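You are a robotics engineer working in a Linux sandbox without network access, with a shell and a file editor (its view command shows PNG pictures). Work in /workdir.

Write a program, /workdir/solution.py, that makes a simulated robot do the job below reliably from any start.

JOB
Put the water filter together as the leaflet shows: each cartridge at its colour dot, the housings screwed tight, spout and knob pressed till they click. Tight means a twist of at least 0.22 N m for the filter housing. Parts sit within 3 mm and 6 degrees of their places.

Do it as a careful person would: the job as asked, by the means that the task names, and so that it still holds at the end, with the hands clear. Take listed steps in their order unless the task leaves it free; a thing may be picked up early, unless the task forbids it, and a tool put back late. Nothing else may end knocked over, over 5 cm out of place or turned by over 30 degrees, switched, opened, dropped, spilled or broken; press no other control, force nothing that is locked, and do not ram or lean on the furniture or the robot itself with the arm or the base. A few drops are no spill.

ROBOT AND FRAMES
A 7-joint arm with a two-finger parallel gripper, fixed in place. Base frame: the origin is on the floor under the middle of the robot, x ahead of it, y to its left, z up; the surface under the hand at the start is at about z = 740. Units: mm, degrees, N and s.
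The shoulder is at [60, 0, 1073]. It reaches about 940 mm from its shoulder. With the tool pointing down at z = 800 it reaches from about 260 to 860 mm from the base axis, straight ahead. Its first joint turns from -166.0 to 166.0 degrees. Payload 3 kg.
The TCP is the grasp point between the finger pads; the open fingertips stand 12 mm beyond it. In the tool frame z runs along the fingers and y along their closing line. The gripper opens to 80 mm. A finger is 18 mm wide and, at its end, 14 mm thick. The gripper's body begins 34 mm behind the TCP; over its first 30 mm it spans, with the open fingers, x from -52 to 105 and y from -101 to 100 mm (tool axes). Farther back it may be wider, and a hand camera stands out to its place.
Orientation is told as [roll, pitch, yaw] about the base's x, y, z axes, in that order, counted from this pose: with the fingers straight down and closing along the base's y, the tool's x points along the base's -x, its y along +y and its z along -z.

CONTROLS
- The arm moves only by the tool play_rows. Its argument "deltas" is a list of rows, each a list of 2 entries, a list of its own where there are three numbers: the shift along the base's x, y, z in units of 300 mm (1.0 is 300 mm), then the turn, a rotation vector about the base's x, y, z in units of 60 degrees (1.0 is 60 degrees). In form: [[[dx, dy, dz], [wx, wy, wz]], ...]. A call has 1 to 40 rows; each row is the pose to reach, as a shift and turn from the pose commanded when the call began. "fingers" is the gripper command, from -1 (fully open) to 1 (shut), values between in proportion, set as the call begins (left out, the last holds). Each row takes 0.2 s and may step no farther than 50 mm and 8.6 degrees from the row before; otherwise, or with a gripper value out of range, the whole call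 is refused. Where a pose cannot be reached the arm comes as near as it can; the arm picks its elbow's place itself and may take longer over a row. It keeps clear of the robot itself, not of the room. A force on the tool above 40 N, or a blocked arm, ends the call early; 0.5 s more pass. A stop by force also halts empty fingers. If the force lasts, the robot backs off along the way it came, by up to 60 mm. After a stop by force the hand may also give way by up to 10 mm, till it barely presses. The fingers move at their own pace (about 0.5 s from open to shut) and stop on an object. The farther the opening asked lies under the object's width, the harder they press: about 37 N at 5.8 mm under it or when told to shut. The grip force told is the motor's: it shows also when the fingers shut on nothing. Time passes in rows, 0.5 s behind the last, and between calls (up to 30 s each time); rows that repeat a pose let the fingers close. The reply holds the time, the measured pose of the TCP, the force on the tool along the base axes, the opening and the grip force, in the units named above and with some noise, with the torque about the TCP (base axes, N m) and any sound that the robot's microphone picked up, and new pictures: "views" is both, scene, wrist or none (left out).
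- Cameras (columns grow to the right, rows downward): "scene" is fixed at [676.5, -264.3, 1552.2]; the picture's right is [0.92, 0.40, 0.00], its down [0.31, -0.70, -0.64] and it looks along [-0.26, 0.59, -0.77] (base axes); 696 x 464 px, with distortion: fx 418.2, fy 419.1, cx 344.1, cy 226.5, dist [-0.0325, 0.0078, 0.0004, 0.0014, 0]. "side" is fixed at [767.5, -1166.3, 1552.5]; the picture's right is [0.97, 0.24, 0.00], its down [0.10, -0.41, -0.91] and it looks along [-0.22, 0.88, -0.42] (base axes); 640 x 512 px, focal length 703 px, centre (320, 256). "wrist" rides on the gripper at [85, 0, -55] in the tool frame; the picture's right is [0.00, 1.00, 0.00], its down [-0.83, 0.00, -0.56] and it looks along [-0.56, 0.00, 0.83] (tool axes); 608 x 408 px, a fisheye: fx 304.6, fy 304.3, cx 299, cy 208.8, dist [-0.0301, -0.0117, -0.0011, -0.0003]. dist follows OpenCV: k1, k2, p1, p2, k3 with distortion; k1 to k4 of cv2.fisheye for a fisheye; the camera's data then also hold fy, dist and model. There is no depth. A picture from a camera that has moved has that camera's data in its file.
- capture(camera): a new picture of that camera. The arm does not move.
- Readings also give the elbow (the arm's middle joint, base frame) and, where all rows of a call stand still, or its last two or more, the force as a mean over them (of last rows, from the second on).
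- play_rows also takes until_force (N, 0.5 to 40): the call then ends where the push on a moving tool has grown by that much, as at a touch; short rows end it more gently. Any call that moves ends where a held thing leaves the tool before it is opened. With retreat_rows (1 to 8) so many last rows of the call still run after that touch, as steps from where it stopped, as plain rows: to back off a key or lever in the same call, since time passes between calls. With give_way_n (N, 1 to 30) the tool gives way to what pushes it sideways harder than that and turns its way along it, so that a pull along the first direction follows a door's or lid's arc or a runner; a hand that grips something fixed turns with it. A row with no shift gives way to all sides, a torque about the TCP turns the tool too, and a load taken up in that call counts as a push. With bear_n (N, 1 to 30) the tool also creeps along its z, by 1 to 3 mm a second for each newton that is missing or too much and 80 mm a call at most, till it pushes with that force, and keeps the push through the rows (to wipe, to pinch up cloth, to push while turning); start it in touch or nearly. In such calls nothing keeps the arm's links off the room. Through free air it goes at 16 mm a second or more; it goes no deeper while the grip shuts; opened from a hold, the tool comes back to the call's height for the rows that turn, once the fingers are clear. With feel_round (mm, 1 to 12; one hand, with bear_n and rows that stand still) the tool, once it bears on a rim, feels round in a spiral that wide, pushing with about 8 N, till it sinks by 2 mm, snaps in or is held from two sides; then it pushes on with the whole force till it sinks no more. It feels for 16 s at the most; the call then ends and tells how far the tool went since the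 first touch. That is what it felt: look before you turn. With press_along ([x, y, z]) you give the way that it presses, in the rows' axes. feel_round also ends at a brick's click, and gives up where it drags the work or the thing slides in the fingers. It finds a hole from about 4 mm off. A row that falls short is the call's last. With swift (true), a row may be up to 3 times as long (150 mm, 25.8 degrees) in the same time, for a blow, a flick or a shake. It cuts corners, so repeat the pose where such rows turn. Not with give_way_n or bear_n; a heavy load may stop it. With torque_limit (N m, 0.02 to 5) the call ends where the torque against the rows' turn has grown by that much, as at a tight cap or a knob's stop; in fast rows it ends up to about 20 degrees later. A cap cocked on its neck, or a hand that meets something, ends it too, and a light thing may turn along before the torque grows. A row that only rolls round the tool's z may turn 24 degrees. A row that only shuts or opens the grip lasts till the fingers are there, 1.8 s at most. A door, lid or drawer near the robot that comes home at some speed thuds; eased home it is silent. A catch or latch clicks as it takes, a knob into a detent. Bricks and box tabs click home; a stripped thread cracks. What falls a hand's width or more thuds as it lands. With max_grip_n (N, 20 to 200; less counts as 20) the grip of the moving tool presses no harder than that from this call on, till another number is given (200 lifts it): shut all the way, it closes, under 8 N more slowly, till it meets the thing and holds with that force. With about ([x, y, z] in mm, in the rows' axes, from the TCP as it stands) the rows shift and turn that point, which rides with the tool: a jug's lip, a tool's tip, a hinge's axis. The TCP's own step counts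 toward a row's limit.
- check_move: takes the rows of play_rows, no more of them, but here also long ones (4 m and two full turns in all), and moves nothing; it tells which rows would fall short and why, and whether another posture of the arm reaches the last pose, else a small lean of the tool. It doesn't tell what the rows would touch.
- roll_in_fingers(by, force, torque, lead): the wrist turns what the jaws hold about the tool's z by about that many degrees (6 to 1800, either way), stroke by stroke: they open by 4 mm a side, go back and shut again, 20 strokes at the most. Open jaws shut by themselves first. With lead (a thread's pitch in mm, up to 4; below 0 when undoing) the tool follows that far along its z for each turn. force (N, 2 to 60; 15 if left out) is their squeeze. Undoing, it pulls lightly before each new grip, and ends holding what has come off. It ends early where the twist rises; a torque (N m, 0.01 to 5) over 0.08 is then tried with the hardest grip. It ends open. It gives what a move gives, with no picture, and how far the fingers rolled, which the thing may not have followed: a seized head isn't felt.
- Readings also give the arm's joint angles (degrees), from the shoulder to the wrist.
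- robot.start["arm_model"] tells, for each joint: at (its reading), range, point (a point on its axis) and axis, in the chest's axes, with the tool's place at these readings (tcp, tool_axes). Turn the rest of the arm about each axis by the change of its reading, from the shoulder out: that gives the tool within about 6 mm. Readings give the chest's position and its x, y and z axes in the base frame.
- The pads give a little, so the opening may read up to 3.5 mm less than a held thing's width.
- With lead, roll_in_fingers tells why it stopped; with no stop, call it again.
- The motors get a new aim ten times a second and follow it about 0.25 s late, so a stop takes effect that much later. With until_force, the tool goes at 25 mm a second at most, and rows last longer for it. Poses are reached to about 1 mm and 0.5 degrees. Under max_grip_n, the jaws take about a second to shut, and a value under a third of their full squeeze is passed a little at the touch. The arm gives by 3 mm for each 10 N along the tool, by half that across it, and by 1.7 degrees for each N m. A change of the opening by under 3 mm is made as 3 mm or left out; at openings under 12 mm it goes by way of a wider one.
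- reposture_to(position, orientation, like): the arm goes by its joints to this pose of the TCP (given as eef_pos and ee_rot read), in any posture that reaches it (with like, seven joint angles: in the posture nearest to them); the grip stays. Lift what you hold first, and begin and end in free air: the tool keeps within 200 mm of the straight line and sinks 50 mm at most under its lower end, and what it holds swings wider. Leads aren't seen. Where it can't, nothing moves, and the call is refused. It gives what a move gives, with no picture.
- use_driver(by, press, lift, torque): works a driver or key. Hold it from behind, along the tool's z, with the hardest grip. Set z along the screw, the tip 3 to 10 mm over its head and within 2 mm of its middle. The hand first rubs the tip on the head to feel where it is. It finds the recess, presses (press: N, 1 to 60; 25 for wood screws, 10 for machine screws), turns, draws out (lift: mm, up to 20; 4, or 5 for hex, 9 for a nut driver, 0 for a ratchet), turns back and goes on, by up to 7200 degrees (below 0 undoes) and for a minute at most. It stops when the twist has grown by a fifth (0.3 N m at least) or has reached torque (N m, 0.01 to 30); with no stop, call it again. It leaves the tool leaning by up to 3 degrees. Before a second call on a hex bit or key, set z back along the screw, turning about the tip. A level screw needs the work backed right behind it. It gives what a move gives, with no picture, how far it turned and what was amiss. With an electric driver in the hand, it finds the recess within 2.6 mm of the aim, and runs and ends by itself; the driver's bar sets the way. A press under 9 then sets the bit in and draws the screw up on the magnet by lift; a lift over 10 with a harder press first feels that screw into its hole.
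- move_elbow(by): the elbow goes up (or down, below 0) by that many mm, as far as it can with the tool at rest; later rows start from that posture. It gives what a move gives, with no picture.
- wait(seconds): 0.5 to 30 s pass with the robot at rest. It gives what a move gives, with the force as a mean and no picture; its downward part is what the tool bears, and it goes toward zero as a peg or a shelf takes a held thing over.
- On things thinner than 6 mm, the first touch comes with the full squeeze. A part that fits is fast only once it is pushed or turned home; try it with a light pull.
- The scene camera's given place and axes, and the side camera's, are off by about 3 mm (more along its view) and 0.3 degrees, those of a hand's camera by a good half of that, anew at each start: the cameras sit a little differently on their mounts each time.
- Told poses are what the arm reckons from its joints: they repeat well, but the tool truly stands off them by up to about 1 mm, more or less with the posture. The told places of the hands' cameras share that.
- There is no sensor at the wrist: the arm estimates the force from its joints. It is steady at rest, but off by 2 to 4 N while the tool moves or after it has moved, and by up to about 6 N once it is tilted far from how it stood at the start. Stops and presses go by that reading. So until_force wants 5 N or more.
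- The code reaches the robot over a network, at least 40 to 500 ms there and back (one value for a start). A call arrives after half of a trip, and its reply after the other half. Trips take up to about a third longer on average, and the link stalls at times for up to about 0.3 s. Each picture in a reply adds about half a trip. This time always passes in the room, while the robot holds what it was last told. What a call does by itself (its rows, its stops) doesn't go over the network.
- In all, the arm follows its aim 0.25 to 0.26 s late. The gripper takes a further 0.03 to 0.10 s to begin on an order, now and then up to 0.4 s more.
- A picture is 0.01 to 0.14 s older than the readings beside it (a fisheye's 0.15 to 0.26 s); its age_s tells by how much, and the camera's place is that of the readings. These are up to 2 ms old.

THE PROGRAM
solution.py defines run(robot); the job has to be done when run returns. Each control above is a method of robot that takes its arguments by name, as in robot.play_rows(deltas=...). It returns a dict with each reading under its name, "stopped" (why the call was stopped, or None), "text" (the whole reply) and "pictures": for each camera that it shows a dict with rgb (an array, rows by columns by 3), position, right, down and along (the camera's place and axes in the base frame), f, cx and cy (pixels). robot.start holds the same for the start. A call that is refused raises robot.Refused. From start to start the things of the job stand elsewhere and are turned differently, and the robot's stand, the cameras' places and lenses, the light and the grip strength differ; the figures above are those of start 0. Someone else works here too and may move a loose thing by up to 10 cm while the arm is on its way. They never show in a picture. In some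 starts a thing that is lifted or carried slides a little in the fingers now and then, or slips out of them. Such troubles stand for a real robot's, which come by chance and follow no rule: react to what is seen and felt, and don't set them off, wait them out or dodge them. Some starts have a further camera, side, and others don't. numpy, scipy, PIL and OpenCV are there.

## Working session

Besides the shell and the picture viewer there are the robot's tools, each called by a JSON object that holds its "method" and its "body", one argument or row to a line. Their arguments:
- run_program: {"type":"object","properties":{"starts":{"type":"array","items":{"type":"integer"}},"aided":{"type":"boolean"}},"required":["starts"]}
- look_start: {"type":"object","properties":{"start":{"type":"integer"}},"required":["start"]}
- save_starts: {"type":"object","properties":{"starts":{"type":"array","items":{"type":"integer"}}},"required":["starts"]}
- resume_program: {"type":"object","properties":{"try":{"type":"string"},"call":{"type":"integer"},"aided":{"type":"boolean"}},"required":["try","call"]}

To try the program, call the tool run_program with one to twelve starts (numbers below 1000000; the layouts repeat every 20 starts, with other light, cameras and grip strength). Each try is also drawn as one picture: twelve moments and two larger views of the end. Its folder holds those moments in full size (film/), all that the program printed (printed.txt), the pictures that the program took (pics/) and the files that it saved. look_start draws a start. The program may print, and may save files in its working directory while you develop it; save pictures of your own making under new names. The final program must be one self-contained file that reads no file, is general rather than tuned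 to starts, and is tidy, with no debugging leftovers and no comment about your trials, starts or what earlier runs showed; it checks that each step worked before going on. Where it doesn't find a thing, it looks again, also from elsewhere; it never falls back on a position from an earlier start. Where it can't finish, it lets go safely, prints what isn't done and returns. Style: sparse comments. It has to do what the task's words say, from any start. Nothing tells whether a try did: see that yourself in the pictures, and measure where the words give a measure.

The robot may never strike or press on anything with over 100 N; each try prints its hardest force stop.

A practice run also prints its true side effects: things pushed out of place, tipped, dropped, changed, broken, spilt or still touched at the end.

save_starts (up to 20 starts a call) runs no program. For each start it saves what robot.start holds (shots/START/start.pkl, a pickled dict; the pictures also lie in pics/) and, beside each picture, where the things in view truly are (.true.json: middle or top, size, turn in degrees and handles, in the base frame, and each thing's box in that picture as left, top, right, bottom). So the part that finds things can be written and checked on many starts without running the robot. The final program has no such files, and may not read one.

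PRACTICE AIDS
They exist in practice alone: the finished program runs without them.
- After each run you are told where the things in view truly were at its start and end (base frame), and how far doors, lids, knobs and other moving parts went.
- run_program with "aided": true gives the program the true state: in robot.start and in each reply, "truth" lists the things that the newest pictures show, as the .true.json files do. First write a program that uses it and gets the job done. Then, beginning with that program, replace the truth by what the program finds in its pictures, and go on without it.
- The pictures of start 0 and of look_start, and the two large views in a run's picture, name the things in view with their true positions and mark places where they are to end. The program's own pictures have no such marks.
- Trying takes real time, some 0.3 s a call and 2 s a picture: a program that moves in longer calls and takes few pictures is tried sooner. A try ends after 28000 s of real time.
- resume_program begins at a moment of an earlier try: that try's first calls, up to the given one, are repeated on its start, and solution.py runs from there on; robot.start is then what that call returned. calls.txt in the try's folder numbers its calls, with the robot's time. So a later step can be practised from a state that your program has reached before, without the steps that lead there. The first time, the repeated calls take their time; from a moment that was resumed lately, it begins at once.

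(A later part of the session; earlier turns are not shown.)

{"method": "run_program", "body": {
  "starts": [300,326,348,369,390,411]
}}

```text
start 300: the program ran to its end; ended at 1543 s after 750 calls; force stops 0; side effects: none; picture: runs/037_start300/film.png
truly, at the start (base frame, mm): water filter base middle [497.0, 378.0, 767.0], turned -41.0 degrees; housing seal middle [200.0, 460.0, 754.0], turned 54.0 degrees; sediment cartridge middle [208.0, 683.0, 794.0], turned 54.0 degrees; cartridge cap middle [174.0, 536.0, 750.0], turned 54.0 degrees; housing seal middle [254.0, 535.0, 754.0], turned 54.0 degrees; carbon cartridge middle [99.0, 534.0, 794.0], turned 54.0 degrees; cartridge cap middle [228.0, 611.0, 750.0], turned 54.0 degrees; housing seal middle [308.0, 609.0, 754.0], turned 54.0 degrees; mineral cartridge middle [153.0, 608.0, 794.0], turned 54.0 degrees; cartridge cap middle [269.0, 666.0, 750.0], turned 54.0 degrees; spout trim ring middle [618.0, 1.0, 750.0], turned 45.0 degrees; filter housing middle [562.0, 76.0, 805.0], turned 45.0 degrees; filter housing middle [627.0, 141.0, 805.0], turned 45.0 degrees; filter housing middle [692.0, 205.0, 805.0], turned 45.0 degrees; swivel spout middle [754.0, 128.0, 828.0], turned -45.0 degrees; valve knob middle [664.0, 46.0, 753.0], turned 45.0 degrees
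truly, at the end (base frame, mm): water filter base middle [499.0, 376.0, 767.0], turned -42.0 degrees; housing seal middle [401.0, 454.0, 772.0], turned -17.0 degrees; sediment cartridge middle [401.0, 454.0, 820.0], turned 9.0 degrees; cartridge cap middle [402.0, 454.0, 868.0], turned -44.0 degrees; housing seal middle [469.0, 394.0, 772.0], turned -66.0 degrees; carbon cartridge middle [468.0, 394.0, 820.0], turned -29.0 degrees; cartridge cap middle [468.0, 394.0, 867.0], turned -14.0 degrees; housing seal middle [536.0, 334.0, 772.0], turned -70.0 degrees; mineral cartridge middle [536.0, 333.0, 820.0], turned -23.0 degrees; cartridge cap middle [535.0, 333.0, 867.0], turned 37.0 degrees; spout trim ring middle [608.0, 295.0, 776.0], turned -177.0 degrees; filter housing middle [401.0, 453.0, 835.0], turned 85.0 degrees; filter housing middle [468.0, 393.0, 835.0], turned 31.0 degrees; filter housing middle [535.0, 333.0, 835.0], turned 58.0 degrees; swivel spout middle [592.0, 277.0, 858.0], turned -43.0 degrees; valve knob middle [582.0, 254.0, 780.0], turned 143.0 degrees
The water filter is put together.

start 326: the program ran to its end; ended at 1702 s after 762 calls; force stops 0; side effects: none; picture: runs/037_start326/film.png
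truly, at the start (base frame, mm): water filter base middle [457.0, -83.0, 767.0], turned -89.0 degrees; housing seal middle [301.0, 189.0, 754.0], turned -3.0 degrees; sediment cartridge middle [491.0, 304.0, 794.0], turned -3.0 degrees; cartridge cap middle [350.0, 253.0, 750.0], turned -3.0 degrees; housing seal middle [392.0, 184.0, 754.0], turned -3.0 degrees; carbon cartridge middle [307.0, 314.0, 794.0], turned -3.0 degrees; cartridge cap middle [442.0, 248.0, 750.0], turned -3.0 degrees; housing seal middle [484.0, 179.0, 754.0], turned -3.0 degrees; mineral cartridge middle [399.0, 309.0, 794.0], turned -3.0 degrees; cartridge cap middle [511.0, 244.0, 750.0], turned -3.0 degrees; spout trim ring middle [290.0, -435.0, 750.0], turned 0.0 degrees; filter housing middle [303.0, -342.0, 805.0], turned 0.0 degrees; filter housing middle [395.0, -342.0, 805.0], turned 0.0 degrees; filter housing middle [487.0, -342.0, 805.0], turned 0.0 degrees; swivel spout middle [476.0, -440.0, 828.0], turned -90.0 degrees; valve knob middle [355.0, -435.0, 753.0], turned 0.0 degrees
truly, at the end (base frame, mm): water filter base middle [456.0, -84.0, 767.0], turned -89.0 degrees; housing seal middle [446.0, 41.0, 772.0], turned -62.0 degrees; sediment cartridge middle [446.0, 41.0, 821.0], turned -38.0 degrees; cartridge cap middle [447.0, 41.0, 868.0], turned -91.0 degrees; housing seal middle [448.0, -48.0, 772.0], turned -65.0 degrees; carbon cartridge middle [448.0, -49.0, 820.0], turned -82.0 degrees; cartridge cap middle [448.0, -49.0, 867.0], turned -63.0 degrees; housing seal middle [450.0, -139.0, 772.0], turned -126.0 degrees; mineral cartridge middle [449.0, -138.0, 820.0], turned -89.0 degrees; cartridge cap middle [449.0, -138.0, 867.0], turned -12.0 degrees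; spout trim ring middle [470.0, -218.0, 776.0], turned 127.0 degrees; filter housing middle [445.0, 41.0, 835.0], turned 47.0 degrees; filter housing middle [447.0, -49.0, 835.0], turned -10.0 degrees; filter housing middle [449.0, -139.0, 835.0], turned 11.0 degrees; swivel spout middle [447.0, -218.0, 858.0], turned -90.0 degrees; valve knob middle [424.0, -227.0, 780.0], turned 97.0 degrees
Trying the seal again: the part slipped out of the fingers.
Trying the housing again: the part slipped out of the fingers.
The water filter is put together.

start 348: the program ran to its end; ended at 1598 s after 740 calls; force stops 0; side effects: none; picture: runs/037_start348/film.png
truly, at the start (base frame, mm): water filter base middle [516.0, 325.0, 767.0], turned -45.0 degrees; housing seal middle [206.0, 442.0, 754.0], turned 43.0 degrees; sediment cartridge middle [257.0, 658.0, 794.0], turned 43.0 degrees; cartridge cap middle [195.0, 521.0, 750.0], turned 43.0 degrees; housing seal middle [274.0, 504.0, 754.0], turned 43.0 degrees; carbon cartridge middle [122.0, 534.0, 794.0], turned 43.0 degrees; cartridge cap middle [263.0, 584.0, 750.0], turned 43.0 degrees; housing seal middle [342.0, 566.0, 754.0], turned 43.0 degrees; mineral cartridge middle [189.0, 596.0, 794.0], turned 43.0 degrees; cartridge cap middle [314.0, 630.0, 750.0], turned 43.0 degrees; spout trim ring middle [654.0, -32.0, 750.0], turned 45.0 degrees; filter housing middle [598.0, 43.0, 805.0], turned 45.0 degrees; filter housing middle [663.0, 108.0, 805.0], turned 45.0 degrees; filter housing middle [728.0, 173.0, 805.0], turned 45.0 degrees; swivel spout middle [789.0, 96.0, 828.0], turned -45.0 degrees; valve knob middle [700.0, 14.0, 753.0], turned 45.0 degrees
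truly, at the end (base frame, mm): water filter base middle [518.0, 323.0, 767.0], turned -45.0 degrees; housing seal middle [425.0, 407.0, 772.0], turned -17.0 degrees; sediment cartridge middle [425.0, 407.0, 820.0], turned 6.0 degrees; cartridge cap middle [425.0, 407.0, 867.0], turned -33.0 degrees; housing seal middle [488.0, 342.0, 772.0], turned -72.0 degrees; carbon cartridge middle [488.0, 343.0, 820.0], turned -38.0 degrees; cartridge cap middle [488.0, 343.0, 867.0], turned -18.0 degrees; housing seal middle [552.0, 279.0, 772.0], turned -74.0 degrees; mineral cartridge middle [552.0, 279.0, 820.0], turned -38.0 degrees; cartridge cap middle [552.0, 279.0, 867.0], turned 32.0 degrees; spout trim ring middle [621.0, 236.0, 776.0], turned -179.0 degrees; filter housing middle [424.0, 406.0, 835.0], turned 84.0 degrees; filter housing middle [488.0, 342.0, 835.0], turned 29.0 degrees; filter housing middle [551.0, 278.0, 835.0], turned 58.0 degrees; swivel spout middle [605.0, 219.0, 858.0], turned -45.0 degrees; valve knob middle [594.0, 197.0, 780.0], turned -167.0 degrees
The water filter is put together.

start 369: the program ran to its end; ended at 1615 s after 686 calls; force stops 0; side effects: none; picture: runs/037_start369/film.png
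truly, at the start (base frame, mm): water filter base middle [454.0, 408.0, 767.0], turned -43.0 degrees; housing seal middle [149.0, 498.0, 754.0], turned 41.0 degrees; sediment cartridge middle [206.0, 713.0, 794.0], turned 41.0 degrees; cartridge cap middle [141.0, 578.0, 750.0], turned 41.0 degrees; housing seal middle [219.0, 559.0, 754.0], turned 41.0 degrees; carbon cartridge middle [67.0, 592.0, 794.0], turned 41.0 degrees; cartridge cap middle [210.0, 639.0, 750.0], turned 41.0 degrees; housing seal middle [288.0, 619.0, 754.0], turned 41.0 degrees; mineral cartridge middle [136.0, 653.0, 794.0], turned 41.0 degrees; cartridge cap middle [262.0, 684.0, 750.0], turned 41.0 degrees; spout trim ring middle [582.0, 36.0, 750.0], turned 45.0 degrees; filter housing middle [525.0, 111.0, 805.0], turned 45.0 degrees; filter housing middle [591.0, 176.0, 805.0], turned 45.0 degrees; filter housing middle [656.0, 241.0, 805.0], turned 45.0 degrees; swivel spout middle [718.0, 164.0, 828.0], turned -45.0 degrees; valve knob middle [628.0, 82.0, 753.0], turned 45.0 degrees
truly, at the end (base frame, mm): water filter base middle [455.0, 407.0, 767.0], turned -43.0 degrees; housing seal middle [358.0, 488.0, 772.0], turned -10.0 degrees; sediment cartridge middle [358.0, 489.0, 820.0], turned 11.0 degrees; cartridge cap middle [359.0, 488.0, 867.0], turned -7.0 degrees; housing seal middle [424.0, 426.0, 772.0], turned -20.0 degrees; carbon cartridge middle [424.0, 426.0, 820.0], turned 56.0 degrees; cartridge cap middle [424.0, 426.0, 867.0], turned -14.0 degrees; housing seal middle [490.0, 364.0, 772.0], turned -68.0 degrees; mineral cartridge middle [489.0, 365.0, 820.0], turned -44.0 degrees; cartridge cap middle [489.0, 365.0, 867.0], turned 38.0 degrees; spout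 trim ring middle [561.0, 324.0, 776.0], turned -178.0 degrees; filter housing middle [358.0, 487.0, 835.0], turned 83.0 degrees; filter housing middle [424.0, 426.0, 835.0], turned 111.0 degrees; filter housing middle [489.0, 364.0, 835.0], turned 61.0 degrees; swivel spout middle [544.0, 306.0, 858.0], turned -44.0 degrees; valve knob middle [534.0, 284.0, 780.0], turned 142.0 degrees
The water filter is put together.

start 390: the program ran to its end; ended at 1643 s after 719 calls; force stops 0; side effects: none; picture: runs/037_start390/film.png
truly, at the start (base frame, mm): water filter base middle [457.0, 412.0, 767.0], turned -36.0 degrees; housing seal middle [185.0, 530.0, 754.0], turned 47.0 degrees; sediment cartridge middle [219.0, 750.0, 794.0], turned 47.0 degrees; cartridge cap middle [168.0, 609.0, 750.0], turned 47.0 degrees; housing seal middle [248.0, 597.0, 754.0], turned 47.0 degrees; carbon cartridge middle [94.0, 615.0, 794.0], turned 47.0 degrees; cartridge cap middle [231.0, 676.0, 750.0], turned 47.0 degrees; housing seal middle [311.0, 665.0, 754.0], turned 47.0 degrees; mineral cartridge middle [156.0, 683.0, 794.0], turned 47.0 degrees; cartridge cap middle [278.0, 727.0, 750.0], turned 47.0 degrees; spout trim ring middle [619.0, 74.0, 750.0], turned 45.0 degrees; filter housing middle [562.0, 149.0, 805.0], turned 45.0 degrees; filter housing middle [627.0, 214.0, 805.0], turned 45.0 degrees; filter housing middle [692.0, 279.0, 805.0], turned 45.0 degrees; swivel spout middle [754.0, 203.0, 828.0], turned -45.0 degrees; valve knob middle [665.0, 120.0, 753.0], turned 45.0 degrees
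truly, at the end (base frame, mm): water filter base middle [457.0, 410.0, 767.0], turned -36.0 degrees; housing seal middle [352.0, 478.0, 772.0], turned -9.0 degrees; sediment cartridge middle [352.0, 478.0, 820.0], turned 15.0 degrees; cartridge cap middle [353.0, 478.0, 867.0], turned -24.0 degrees; housing seal middle [425.0, 425.0, 772.0], turned -10.0 degrees; carbon cartridge middle [425.0, 425.0, 820.0], turned -25.0 degrees; cartridge cap middle [425.0, 424.0, 867.0], turned -10.0 degrees; housing seal middle [498.0, 371.0, 772.0], turned -84.0 degrees; mineral cartridge middle [497.0, 372.0, 820.0], turned -24.0 degrees; cartridge cap middle [497.0, 371.0, 867.0], turned 41.0 degrees; spout trim ring middle [573.0, 340.0, 776.0], turned -172.0 degrees; filter housing middle [352.0, 477.0, 835.0], turned 75.0 degrees; filter housing middle [424.0, 424.0, 835.0], turned 31.0 degrees; filter housing middle [497.0, 371.0, 835.0], turned 65.0 degrees; swivel spout middle [559.0, 321.0, 858.0], turned -37.0 degrees; valve knob middle [552.0, 297.0, 780.0], turned 143.0 degrees
The water filter is put together.

start 411: the program ran to its end; ended at 1533 s after 732 calls; force stops 0; side effects: none; picture: runs/037_start411/film.png
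truly, at the start (base frame, mm): water filter base middle [527.0, 337.0, 767.0], turned -42.0 degrees; housing seal middle [272.0, 460.0, 754.0], turned 43.0 degrees; sediment cartridge middle [320.0, 677.0, 794.0], turned 43.0 degrees; cartridge cap middle [260.0, 539.0, 750.0], turned 43.0 degrees; housing seal middle [339.0, 523.0, 754.0], turned 43.0 degrees; carbon cartridge middle [186.0, 551.0, 794.0], turned 43.0 degrees; cartridge cap middle [327.0, 603.0, 750.0], turned 43.0 degrees; housing seal middle [406.0, 586.0, 754.0], turned 43.0 degrees; mineral cartridge middle [253.0, 614.0, 794.0], turned 43.0 degrees; cartridge cap middle [377.0, 650.0, 750.0], turned 43.0 degrees; spout trim ring middle [689.0, 3.0, 750.0], turned 45.0 degrees; filter housing middle [633.0, 78.0, 805.0], turned 45.0 degrees; filter housing middle [698.0, 143.0, 805.0], turned 45.0 degrees; filter housing middle [763.0, 208.0, 805.0], turned 45.0 degrees; swivel spout middle [825.0, 132.0, 828.0], turned -45.0 degrees; valve knob middle [735.0, 49.0, 753.0], turned 45.0 degrees
truly, at the end (base frame, mm): water filter base middle [528.0, 336.0, 767.0], turned -41.0 degrees; housing seal middle [429.0, 414.0, 772.0], turned -18.0 degrees; sediment cartridge middle [429.0, 413.0, 820.0], turned 5.0 degrees; cartridge cap middle [430.0, 413.0, 867.0], turned -33.0 degrees; housing seal middle [497.0, 354.0, 772.0], turned -64.0 degrees; carbon cartridge middle [497.0, 354.0, 820.0], turned -28.0 degrees; cartridge cap middle [496.0, 354.0, 867.0], turned -12.0 degrees; housing seal middle [564.0, 294.0, 772.0], turned -70.0 degrees; mineral cartridge middle [564.0, 294.0, 820.0], turned -28.0 degrees; cartridge cap middle [564.0, 294.0, 867.0], turned 37.0 degrees; spout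 trim ring middle [636.0, 256.0, 776.0], turned -176.0 degrees; filter housing middle [429.0, 413.0, 835.0], turned 69.0 degrees; filter housing middle [496.0, 354.0, 835.0], turned 34.0 degrees; filter housing middle [564.0, 294.0, 835.0], turned 64.0 degrees; swivel spout middle [621.0, 238.0, 858.0], turned -41.0 degrees; valve knob middle [612.0, 215.0, 780.0], turned 144.0 degrees
The water filter is put together.
```

```bash
cd /workdir; ls runs/037_start348 runs/037_start348/film; ls runs/037_start348/pics | wc -l; ls runs/037_start348/pics | tail -32 | tr '\n' ' '; head -5 runs/037_start348/calls.txt; tail -3 runs/037_start348/calls.txt; ls pics tmp/*.png tmp/*.jpg 2>/dev/null | head -30
```

```text
runs/037_start348:
calls.txt
film
film.png
pics
printed.txt
solution.py

runs/037_start348/film:
00_0s.png
01_48s.png
02_128s.png
03_181s.png
04_255s.png
05_360s.png
06_558s.png
07_764s.png
08_945s.png
09_1111s.png
10_1373s.png
11_1598s.png
208
691_wrist.json 691_wrist.png 694_wrist.json 694_wrist.png 702_wrist.json 702_wrist.png 704_wrist.json 704_wrist.png 735_wrist.json 735_wrist.png 738_wrist.json 738_wrist.png 740_wrist.json 740_wrist.png 747_wrist.json 747_wrist.png 749_wrist.json 749_wrist.png 770_wrist.json 770_wrist.png 773_wrist.json 773_wrist.png 776_wrist.json 776_wrist.png 778_wrist.json 778_wrist.png 785_wrist.json 785_wrist.png 787_wrist.json 787_wrist.png 798_wrist.json 798_wrist.png 1 3.2 s play_rows
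2 4.0 s play_rows
3 7.2 s play_rows
4 8.0 s play_rows
5 11.1 s play_rows
738 1595.9 s play_rows
739 1596.7 s play_rows
740 1598.4 s play_rows
tmp/a.jpg
tmp/a.png
tmp/b.jpg
tmp/c.jpg
tmp/m_scene_0.jpg
tmp/m_scene_12.jpg
tmp/m_scene_18.jpg
tmp/m_scene_6.jpg
tmp/m_side_0.jpg
tmp/m_side_12.jpg
tmp/m_side_18.jpg
tmp/m_side_6.jpg
tmp/m_wrist_0.jpg
tmp/m_wrist_12.jpg
tmp/m_wrist_18.jpg
tmp/m_wrist_6.jpg

pics:
```

View /workdir/runs/037_start326/film.png

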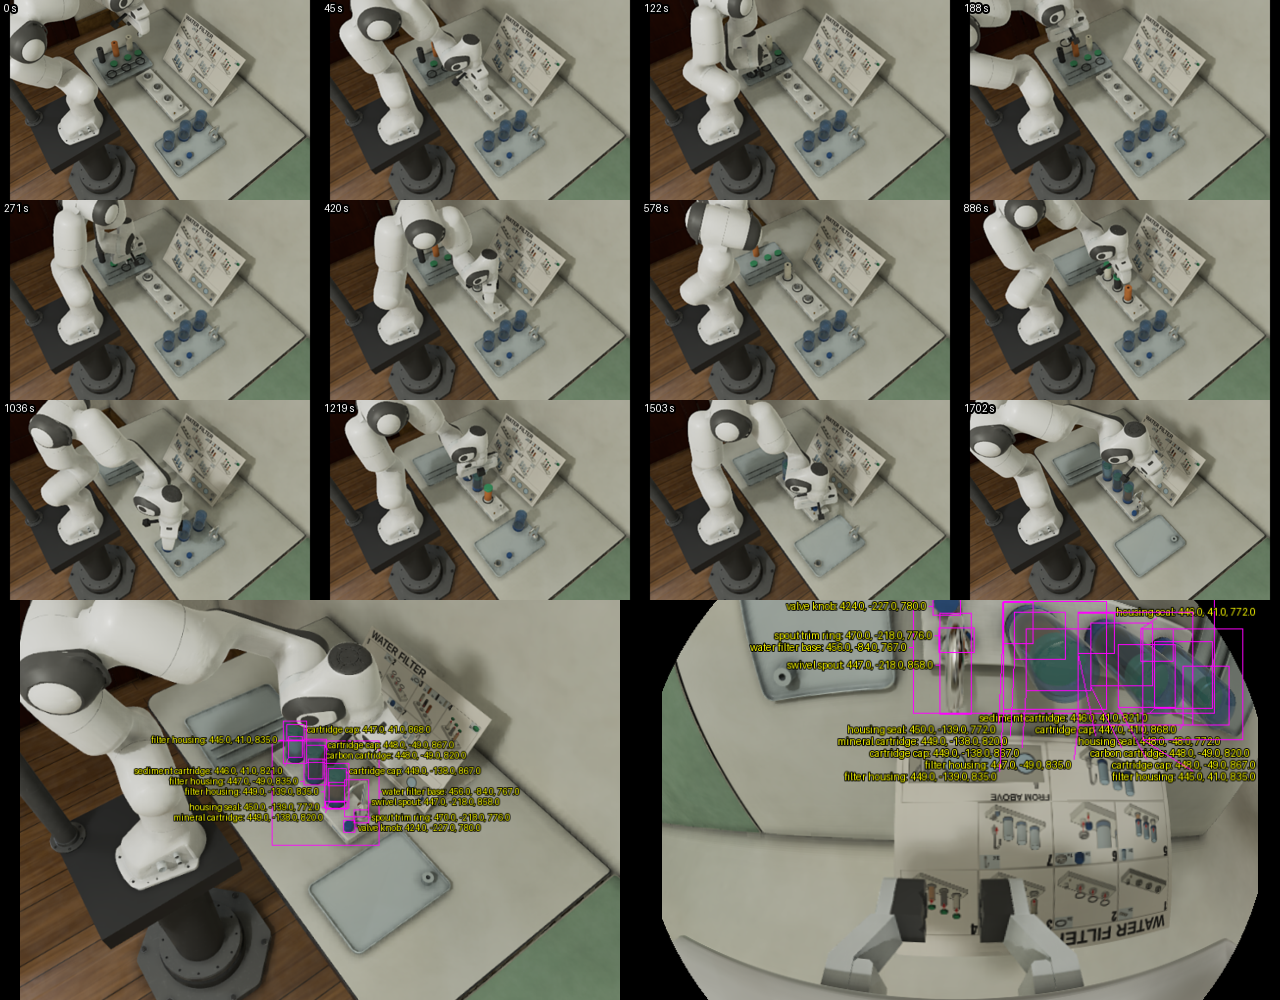

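```bash
cd /workdir; python - <<'EOF'
import cv2,numpy as np,glob
fs=sorted(glob.glob('runs/037_start348/pics/*_wrist.png'))[-18:-6]
ims=[cv2.putText(cv2.imread(f)[0:330,100:500].copy(),f[-13:-10],(5,20),0,.6,(0,0,255),2) for f in fs]
cv2.imwrite('tmp/a.jpg',np.vstack([np.hstack(ims[k:k+4]) for k in (0,4,8)]))
EOF
```

```text
(no output)
```

View /workdir/tmp/a.jpg

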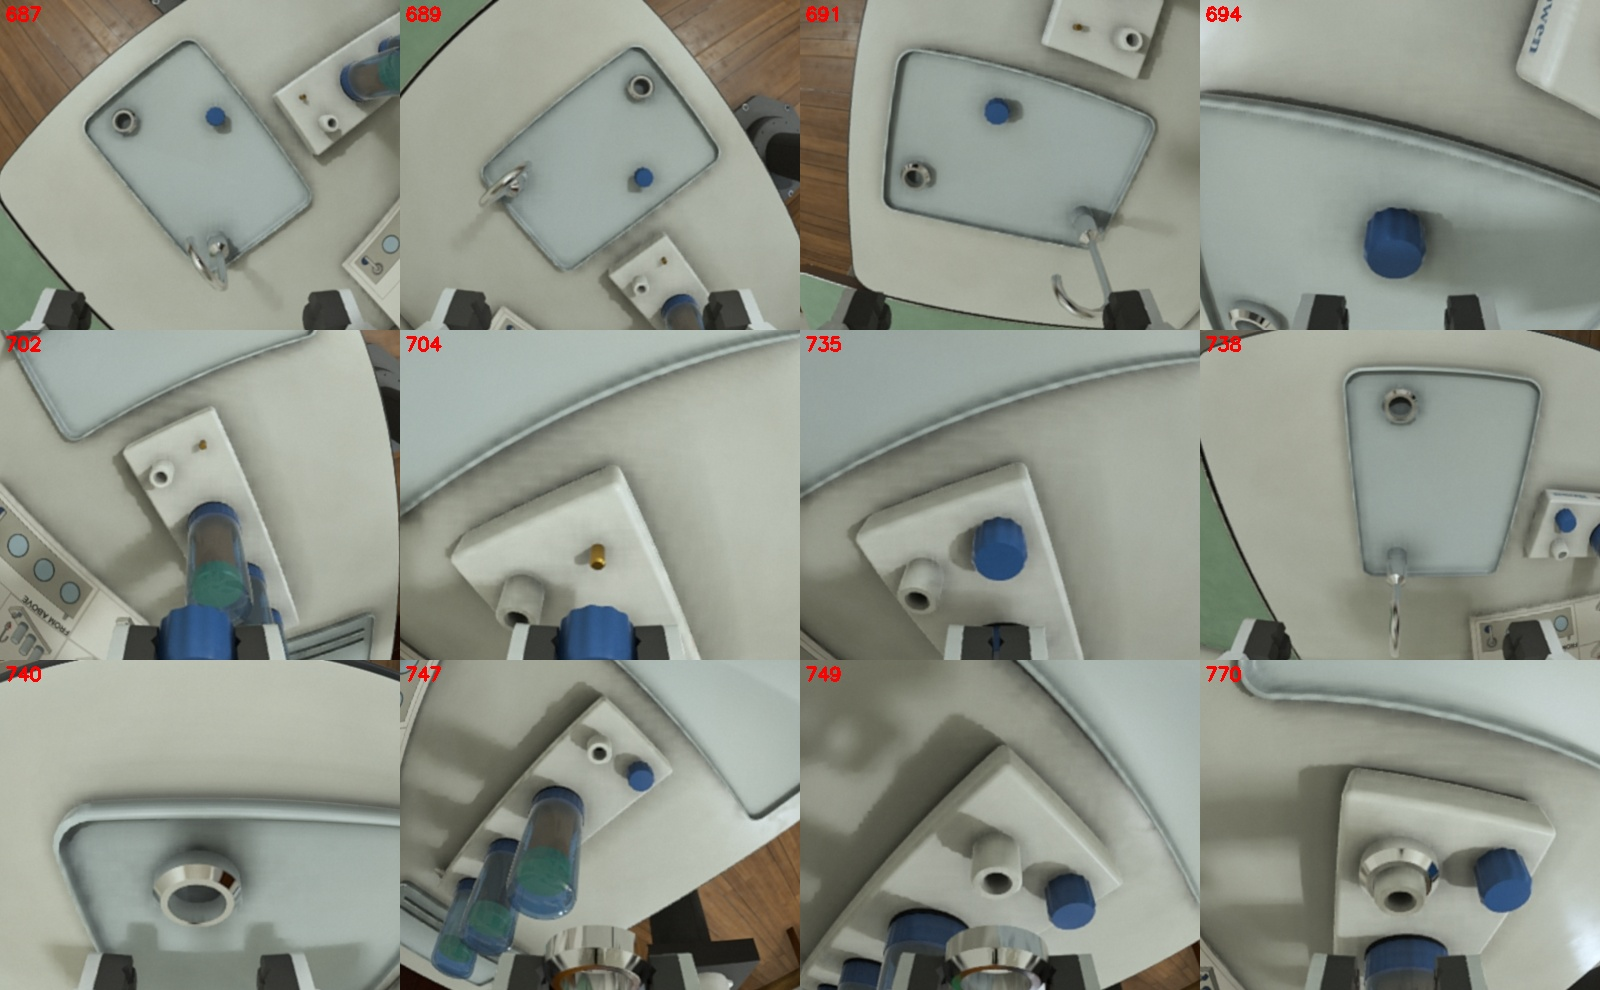

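{"method": "run_program", "body": {
  "starts": [432,453,474,495,516,537]
}}

```text
start 432: the program ran to its end; ended at 1445 s after 691 calls; force stops 0; side effects: none; picture: runs/038_start432/film.png
truly, at the start (base frame, mm): water filter base middle [490.0, 235.0, 767.0], turned -37.0 degrees; housing seal middle [210.0, 374.0, 754.0], turned 42.0 degrees; sediment cartridge middle [263.0, 590.0, 794.0], turned 42.0 degrees; cartridge cap middle [200.0, 454.0, 750.0], turned 42.0 degrees; housing seal middle [278.0, 435.0, 754.0], turned 42.0 degrees; carbon cartridge middle [126.0, 467.0, 794.0], turned 42.0 degrees; cartridge cap middle [268.0, 515.0, 750.0], turned 42.0 degrees; housing seal middle [346.0, 497.0, 754.0], turned 42.0 degrees; mineral cartridge middle [194.0, 528.0, 794.0], turned 42.0 degrees; cartridge cap middle [319.0, 561.0, 750.0], turned 42.0 degrees; spout trim ring middle [651.0, -108.0, 750.0], turned 45.0 degrees; filter housing middle [594.0, -33.0, 805.0], turned 45.0 degrees; filter housing middle [659.0, 32.0, 805.0], turned 45.0 degrees; filter housing middle [724.0, 97.0, 805.0], turned 45.0 degrees; swivel spout middle [786.0, 21.0, 828.0], turned -45.0 degrees; valve knob middle [697.0, -62.0, 753.0], turned 45.0 degrees
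truly, at the end (base frame, mm): water filter base middle [489.0, 235.0, 767.0], turned -37.0 degrees; housing seal middle [385.0, 305.0, 772.0], turned -12.0 degrees; sediment cartridge middle [385.0, 305.0, 820.0], turned -2.0 degrees; cartridge cap middle [386.0, 305.0, 867.0], turned -25.0 degrees; housing seal middle [456.0, 251.0, 772.0], turned -10.0 degrees; carbon cartridge middle [457.0, 251.0, 820.0], turned -25.0 degrees; cartridge cap middle [457.0, 251.0, 867.0], turned -11.0 degrees; housing seal middle [529.0, 196.0, 772.0], turned -70.0 degrees; mineral cartridge middle [529.0, 196.0, 820.0], turned -25.0 degrees; cartridge cap middle [529.0, 196.0, 867.0], turned 8.0 degrees; spout trim ring middle [603.0, 164.0, 776.0], turned -153.0 degrees; filter housing middle [384.0, 304.0, 835.0], turned 59.0 degrees; filter housing middle [456.0, 250.0, 835.0], turned 45.0 degrees; filter housing middle [528.0, 196.0, 835.0], turned 57.0 degrees; swivel spout middle [590.0, 145.0, 858.0], turned -37.0 degrees; valve knob middle [582.0, 121.0, 780.0], turned 149.0 degrees
The water filter is put together.

start 453: the program ran to its end; ended at 1505 s after 695 calls; force stops 0; side effects: none; picture: runs/038_start453/film.png
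truly, at the start (base frame, mm): water filter base middle [509.0, -136.0, 767.0], turned -102.0 degrees; housing seal middle [361.0, 143.0, 754.0], turned -1.0 degrees; sediment cartridge middle [547.0, 265.0, 794.0], turned -1.0 degrees; cartridge cap middle [408.0, 209.0, 750.0], turned -1.0 degrees; housing seal middle [453.0, 142.0, 754.0], turned -1.0 degrees; carbon cartridge middle [363.0, 268.0, 794.0], turned -1.0 degrees; cartridge cap middle [500.0, 207.0, 750.0], turned -1.0 degrees; housing seal middle [545.0, 140.0, 754.0], turned -1.0 degrees; mineral cartridge middle [455.0, 267.0, 794.0], turned -1.0 degrees; cartridge cap middle [569.0, 206.0, 750.0], turned -1.0 degrees; spout trim ring middle [340.0, -485.0, 750.0], turned 0.0 degrees; filter housing middle [353.0, -392.0, 805.0], turned 0.0 degrees; filter housing middle [445.0, -392.0, 805.0], turned 0.0 degrees; filter housing middle [537.0, -392.0, 805.0], turned 0.0 degrees; swivel spout middle [526.0, -490.0, 828.0], turned -90.0 degrees; valve knob middle [405.0, -485.0, 753.0], turned 0.0 degrees
truly, at the end (base frame, mm): water filter base middle [509.0, -135.0, 767.0], turned -102.0 degrees; housing seal middle [528.0, -12.0, 772.0], turned -69.0 degrees; sediment cartridge middle [528.0, -12.0, 820.0], turned -45.0 degrees; cartridge cap middle [528.0, -12.0, 867.0], turned -69.0 degrees; housing seal middle [509.0, -100.0, 772.0], turned -129.0 degrees; carbon cartridge middle [509.0, -100.0, 820.0], turned 1.0 degrees; cartridge cap middle [509.0, -100.0, 868.0], turned -91.0 degrees; housing seal middle [490.0, -188.0, 772.0], turned -140.0 degrees; mineral cartridge middle [490.0, -188.0, 820.0], turned -93.0 degrees; cartridge cap middle [490.0, -188.0, 867.0], turned -23.0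 degrees; spout trim ring middle [492.0, -270.0, 776.0], turned 135.0 degrees; filter housing middle [527.0, -12.0, 835.0], turned 31.0 degrees; filter housing middle [508.0, -100.0, 835.0], turned 59.0 degrees; filter housing middle [489.0, -188.0, 835.0], turned 0.0 degrees; swivel spout middle [469.0, -265.0, 858.0], turned -102.0 degrees; valve knob middle [445.0, -268.0, 780.0], turned 69.0 degrees
The water filter is put together.

start 474: the program ran to its end; ended at 1747 s after 719 calls; force stops 0; side effects: none; picture: runs/038_start474/film.png
truly, at the start (base frame, mm): water filter base middle [489.0, 442.0, 767.0], turned -37.0 degrees; housing seal middle [191.0, 521.0, 754.0], turned 45.0 degrees; sediment cartridge middle [235.0, 739.0, 794.0], turned 45.0 degrees; cartridge cap middle [178.0, 600.0, 750.0], turned 45.0 degrees; housing seal middle [257.0, 585.0, 754.0], turned 45.0 degrees; carbon cartridge middle [103.0, 610.0, 794.0], turned 45.0 degrees; cartridge cap middle [243.0, 664.0, 750.0], turned 45.0 degrees; housing seal middle [322.0, 650.0, 754.0], turned 45.0 degrees; mineral cartridge middle [169.0, 674.0, 794.0], turned 45.0 degrees; cartridge cap middle [292.0, 713.0, 750.0], turned 45.0 degrees; spout trim ring middle [619.0, 74.0, 750.0], turned 45.0 degrees; filter housing middle [562.0, 149.0, 805.0], turned 45.0 degrees; filter housing middle [627.0, 214.0, 805.0], turned 45.0 degrees; filter housing middle [692.0, 279.0, 805.0], turned 45.0 degrees; swivel spout middle [754.0, 202.0, 828.0], turned -45.0 degrees; valve knob middle [665.0, 120.0, 753.0], turned 45.0 degrees
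truly, at the end (base frame, mm): water filter base middle [488.0, 442.0, 767.0], turned -37.0 degrees; housing seal middle [384.0, 511.0, 772.0], turned -10.0 degrees; sediment cartridge middle [384.0, 511.0, 820.0], turned 16.0 degrees; cartridge cap middle [385.0, 511.0, 867.0], turned -27.0 degrees; housing seal middle [456.0, 457.0, 772.0], turned -62.0 degrees; carbon cartridge middle [456.0, 457.0, 820.0], turned -29.0 degrees; cartridge cap middle [457.0, 457.0, 867.0], turned -8.0 degrees; housing seal middle [528.0, 403.0, 772.0], turned -62.0 degrees; mineral cartridge middle [529.0, 403.0, 820.0], turned -28.0 degrees; cartridge cap middle [528.0, 403.0, 868.0], turned 45.0 degrees; spout trim ring middle [604.0, 370.0, 776.0], turned -172.0 degrees; filter housing middle [384.0, 510.0, 835.0], turned 85.0 degrees; filter housing middle [456.0, 456.0, 835.0], turned 116.0 degrees; filter housing middle [528.0, 402.0, 835.0], turned 64.0 degrees; swivel spout middle [591.0, 350.0, 858.0], turned -33.0 degrees; valve knob middle [582.0, 328.0, 780.0], turned 143.0 degrees
The water filter is put together.

start 495: the program ran to its end; ended at 1688 s after 758 calls; force stops 1, the hardest at 40 N; side effects: none; picture: runs/038_start495/film.png
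truly, at the start (base frame, mm): water filter base middle [413.0, 297.0, 767.0], turned -43.0 degrees; housing seal middle [154.0, 439.0, 754.0], turned 47.0 degrees; sediment cartridge middle [187.0, 659.0, 794.0], turned 47.0 degrees; cartridge cap middle [137.0, 518.0, 750.0], turned 47.0 degrees; housing seal middle [216.0, 507.0, 754.0], turned 47.0 degrees; carbon cartridge middle [62.0, 524.0, 794.0], turned 47.0 degrees; cartridge cap middle [199.0, 585.0, 750.0], turned 47.0 degrees; housing seal middle [279.0, 575.0, 754.0], turned 47.0 degrees; mineral cartridge middle [124.0, 591.0, 794.0], turned 47.0 degrees; cartridge cap middle [246.0, 636.0, 750.0], turned 47.0 degrees; spout trim ring middle [583.0, -32.0, 750.0], turned 45.0 degrees; filter housing middle [527.0, 43.0, 805.0], turned 45.0 degrees; filter housing middle [592.0, 108.0, 805.0], turned 45.0 degrees; filter housing middle [657.0, 173.0, 805.0], turned 45.0 degrees; swivel spout middle [719.0, 96.0, 828.0], turned -45.0 degrees; valve knob middle [629.0, 14.0, 753.0], turned 45.0 degrees
truly, at the end (base frame, mm): water filter base middle [413.0, 297.0, 767.0], turned -43.0 degrees; housing seal middle [317.0, 377.0, 772.0], turned -15.0 degrees; sediment cartridge middle [317.0, 377.0, 820.0], turned 12.0 degrees; cartridge cap middle [317.0, 377.0, 868.0], turned -45.0 degrees; housing seal middle [383.0, 316.0, 772.0], turned -20.0 degrees; carbon cartridge middle [383.0, 315.0, 820.0], turned -36.0 degrees; cartridge cap middle [383.0, 316.0, 867.0], turned -17.0 degrees; housing seal middle [449.0, 254.0, 772.0], turned -91.0 degrees; mineral cartridge middle [449.0, 254.0, 820.0], turned -37.0 degrees; cartridge cap middle [449.0, 254.0, 867.0], turned -93.0 degrees; spout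 trim ring middle [520.0, 214.0, 776.0], turned -177.0 degrees; filter housing middle [316.0, 376.0, 835.0], turned 87.0 degrees; filter housing middle [382.0, 315.0, 835.0], turned 117.0 degrees; filter housing middle [448.0, 253.0, 835.0], turned 58.0 degrees; swivel spout middle [504.0, 196.0, 858.0], turned -44.0 degrees; valve knob middle [494.0, 174.0, 780.0], turned 142.0 degrees
The water filter is put together.

start 516: the program ran to its end; ended at 1763 s after 733 calls; force stops 0; side effects: none; picture: runs/038_start516/film.png
truly, at the start (base frame, mm): water filter base middle [439.0, 393.0, 767.0], turned -43.0 degrees; housing seal middle [143.0, 491.0, 754.0], turned 41.0 degrees; sediment cartridge middle [200.0, 706.0, 794.0], turned 41.0 degrees; cartridge cap middle [135.0, 571.0, 750.0], turned 41.0 degrees; housing seal middle [213.0, 551.0, 754.0], turned 41.0 degrees; carbon cartridge middle [61.0, 585.0, 794.0], turned 41.0 degrees; cartridge cap middle [204.0, 631.0, 750.0], turned 41.0 degrees; housing seal middle [282.0, 612.0, 754.0], turned 41.0 degrees; mineral cartridge middle [131.0, 646.0, 794.0], turned 41.0 degrees; cartridge cap middle [256.0, 677.0, 750.0], turned 41.0 degrees; spout trim ring middle [583.0, 39.0, 750.0], turned 45.0 degrees; filter housing middle [527.0, 114.0, 805.0], turned 45.0 degrees; filter housing middle [592.0, 179.0, 805.0], turned 45.0 degrees; filter housing middle [657.0, 244.0, 805.0], turned 45.0 degrees; swivel spout middle [719.0, 167.0, 828.0], turned -45.0 degrees; valve knob middle [629.0, 85.0, 753.0], turned 45.0 degrees
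truly, at the end (base frame, mm): water filter base middle [439.0, 391.0, 767.0], turned -44.0 degrees; housing seal middle [343.0, 472.0, 772.0], turned -6.0 degrees; sediment cartridge middle [343.0, 472.0, 820.0], turned 16.0 degrees; cartridge cap middle [344.0, 472.0, 867.0], turned -7.0 degrees; housing seal middle [408.0, 410.0, 772.0], turned -71.0 degrees; carbon cartridge middle [409.0, 410.0, 820.0], turned 57.0 degrees; cartridge cap middle [409.0, 410.0, 867.0], turned -19.0 degrees; housing seal middle [474.0, 348.0, 772.0], turned -69.0 degrees; mineral cartridge middle [473.0, 348.0, 820.0], turned -44.0 degrees; cartridge cap middle [474.0, 348.0, 867.0], turned 37.0 degrees; spout trim ring middle [545.0, 307.0, 776.0], turned -179.0 degrees; filter housing middle [343.0, 471.0, 835.0], turned 86.0 degrees; filter housing middle [408.0, 409.0, 835.0], turned 112.0 degrees; filter housing middle [473.0, 347.0, 835.0], turned 60.0 degrees; swivel spout middle [529.0, 290.0, 858.0], turned -44.0 degrees; valve knob middle [518.0, 267.0, 780.0], turned 142.0 degrees
The water filter is put together.

start 537: the program ran to its end; ended at 1549 s after 700 calls; force stops 1, the hardest at 50 N; side effects: none; picture: runs/038_start537/film.png
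truly, at the start (base frame, mm): water filter base middle [423.0, -31.0, 767.0], turned -78.0 degrees; housing seal middle [306.0, 264.0, 754.0], turned -6.0 degrees; sediment cartridge middle [501.0, 370.0, 794.0], turned -6.0 degrees; cartridge cap middle [358.0, 325.0, 750.0], turned -6.0 degrees; housing seal middle [397.0, 255.0, 754.0], turned -6.0 degrees; carbon cartridge middle [318.0, 388.0, 794.0], turned -6.0 degrees; cartridge cap middle [450.0, 316.0, 750.0], turned -6.0 degrees; housing seal middle [489.0, 245.0, 754.0], turned -6.0 degrees; mineral cartridge middle [410.0, 379.0, 794.0], turned -6.0 degrees; cartridge cap middle [518.0, 309.0, 750.0], turned -6.0 degrees; spout trim ring middle [290.0, -385.0, 750.0], turned 0.0 degrees; filter housing middle [303.0, -292.0, 805.0], turned 0.0 degrees; filter housing middle [395.0, -292.0, 805.0], turned 0.0 degrees; filter housing middle [487.0, -292.0, 805.0], turned 0.0 degrees; swivel spout middle [476.0, -390.0, 828.0], turned -90.0 degrees; valve knob middle [355.0, -385.0, 753.0], turned 0.0 degrees
truly, at the end (base frame, mm): water filter base middle [422.0, -30.0, 767.0], turned -79.0 degrees; housing seal middle [390.0, 91.0, 772.0], turned -47.0 degrees; sediment cartridge middle [391.0, 91.0, 820.0], turned -27.0 degrees; cartridge cap middle [391.0, 91.0, 868.0], turned -105.0 degrees; housing seal middle [408.0, 2.0, 772.0], turned -104.0 degrees; carbon cartridge middle [408.0, 3.0, 820.0], turned -77.0 degrees; cartridge cap middle [409.0, 3.0, 867.0], turned -50.0 degrees; housing seal middle [426.0, -85.0, 772.0], turned -114.0 degrees; mineral cartridge middle [426.0, -86.0, 820.0], turned -83.0 degrees; cartridge cap middle [427.0, -86.0, 867.0], turned -25.0 degrees; spout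 trim ring middle [461.0, -159.0, 776.0], turned 147.0 degrees; filter housing middle [390.0, 91.0, 835.0], turned 40.0 degrees; filter housing middle [407.0, 3.0, 835.0], turned -3.0 degrees; filter housing middle [425.0, -85.0, 835.0], turned 14.0 degrees; swivel spout middle [438.0, -164.0, 858.0], turned -79.0 degrees; valve knob middle [416.0, -177.0, 780.0], turned 107.0 degrees
The water filter is put together.
```

```bash
cd /workdir; for d in runs/037* runs/038*; do cmp -s $d/solution.py solution.py && echo -n "same " || echo -n "DIFF "; done; echo
python - <<'EOF'
import numpy as np
# end truth: base x, y, yaw; seals; cartridges; caps; housings; trim; knob; spout (x, y, yaw)
R={300:"499 376 -42|401 454 469 394 536 334|401 454 468 394 536 333|402 454 468 394 535 333|401 453 468 393 535 333|608 295|582 254|592 277 -43",
326:"456 -84 -89|446 41 448 -48 450 -139|446 41 448 -49 449 -138|447 41 448 -49 449 -138|445 41 447 -49 449 -139|470 -218|424 -227|447 -218 -90",
348:"518 323 -45|425 407 488 342 552 279|425 407 488 343 552 279|425 407 488 343 552 279|424 406 488 342 551 278|621 236|594 197|605 219 -45",
369:"455 407 -43|358 488 424 426 490 364|358 489 424 426 489 365|359 488 424 426 489 365|358 487 424 426 489 364|561 324|534 284|544 306 -44",
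390:"457 410 -36|352 478 425 425 498 371|352 478 425 425 497 372|353 478 425 424 497 371|352 477 424 424 497 371|573 340|552 297|559 321 -37",
411:"528 336 -41|429 414 497 354 564 294|429 413 497 354 564 294|430 413 496 354 564 294|429 413 496 354 564 294|636 256|612 215|621 238 -41",
432:"489 235 -37|385 305 456 251 529 196|385 305 457 251 529 196|386 305 457 251 529 196|384 304 456 250 528 196|603 164|582 121|590 145 -37",
453:"509 -135 -102|528 -12 509 -100 490 -188|528 -12 509 -100 490 -188|528 -12 509 -100 490 -188|527 -12 508 -100 489 -188|492 -270|445 -268|469 -265 -102",
474:"488 442 -37|384 511 456 457 528 403|384 511 456 457 529 403|385 511 457 457 528 403|384 510 456 456 528 402|604 370|582 328|591 350 -33",
495:"413 297 -43|317 377 383 316 449 254|317 377 383 315 449 254|317 377 383 316 449 254|316 376 382 315 448 253|520 214|494 174|504 196 -44",
516:"439 391 -44|343 472 408 410 474 348|343 472 409 410 473 348|344 472 409 410 474 348|343 471 408 409 473 347|545 307|518 267|529 290 -44",
537:"422 -30 -79|390 91 408 2 426 -85|391 91 408 3 426 -86|391 91 409 3 427 -86|390 91 407 3 425 -85|461 -159|416 -177|438 -164 -79"}
N=[(-125,0),(-35,0),(55,0)]; nom=np.array(N*4+[(135.1,20.25),(143.1,-26.65),(135.1,20.25-23.5)])
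for k,s in R.items():
    p=[np.array(x.split(),float) for x in s.split('|')]; pts=np.concatenate(p[1:])[:-1].reshape(-1,2)
    best=min((np.linalg.norm((pts-p[0][:2])@np.array([[np.cos(a),-np.sin(a)],[np.sin(a),np.cos(a)]])+(0,8)-nom,axis=1).max() for a in np.radians(p[0][2]+np.linspace(-.5,.5,11))))
    print(k,'worst %.1f mm'%best,'spout turn %+.0f'%(p[-1][2]-p[0][2]))
EOF
grep -n -i -E 'force|stop' runs/038_start495/calls.txt runs/038_start537/calls.txt | head; cat runs/038_start495/printed.txt runs/038_start537/printed.txt
```

```text
same same same same same same same same same same same same 
300 worst 1.6 mm spout turn -1
326 worst 1.3 mm spout turn -1
348 worst 1.2 mm spout turn +0
369 worst 1.9 mm spout turn -1
390 worst 1.5 mm spout turn -1
411 worst 1.3 mm spout turn +0
432 worst 1.4 mm spout turn +0
453 worst 1.1 mm spout turn +0
474 worst 2.5 mm spout turn +4
495 worst 1.4 mm spout turn -1
516 worst 1.1 mm spout turn +0
537 worst 1.9 mm spout turn +0
The water filter is put together.
The water filter is put together.
```

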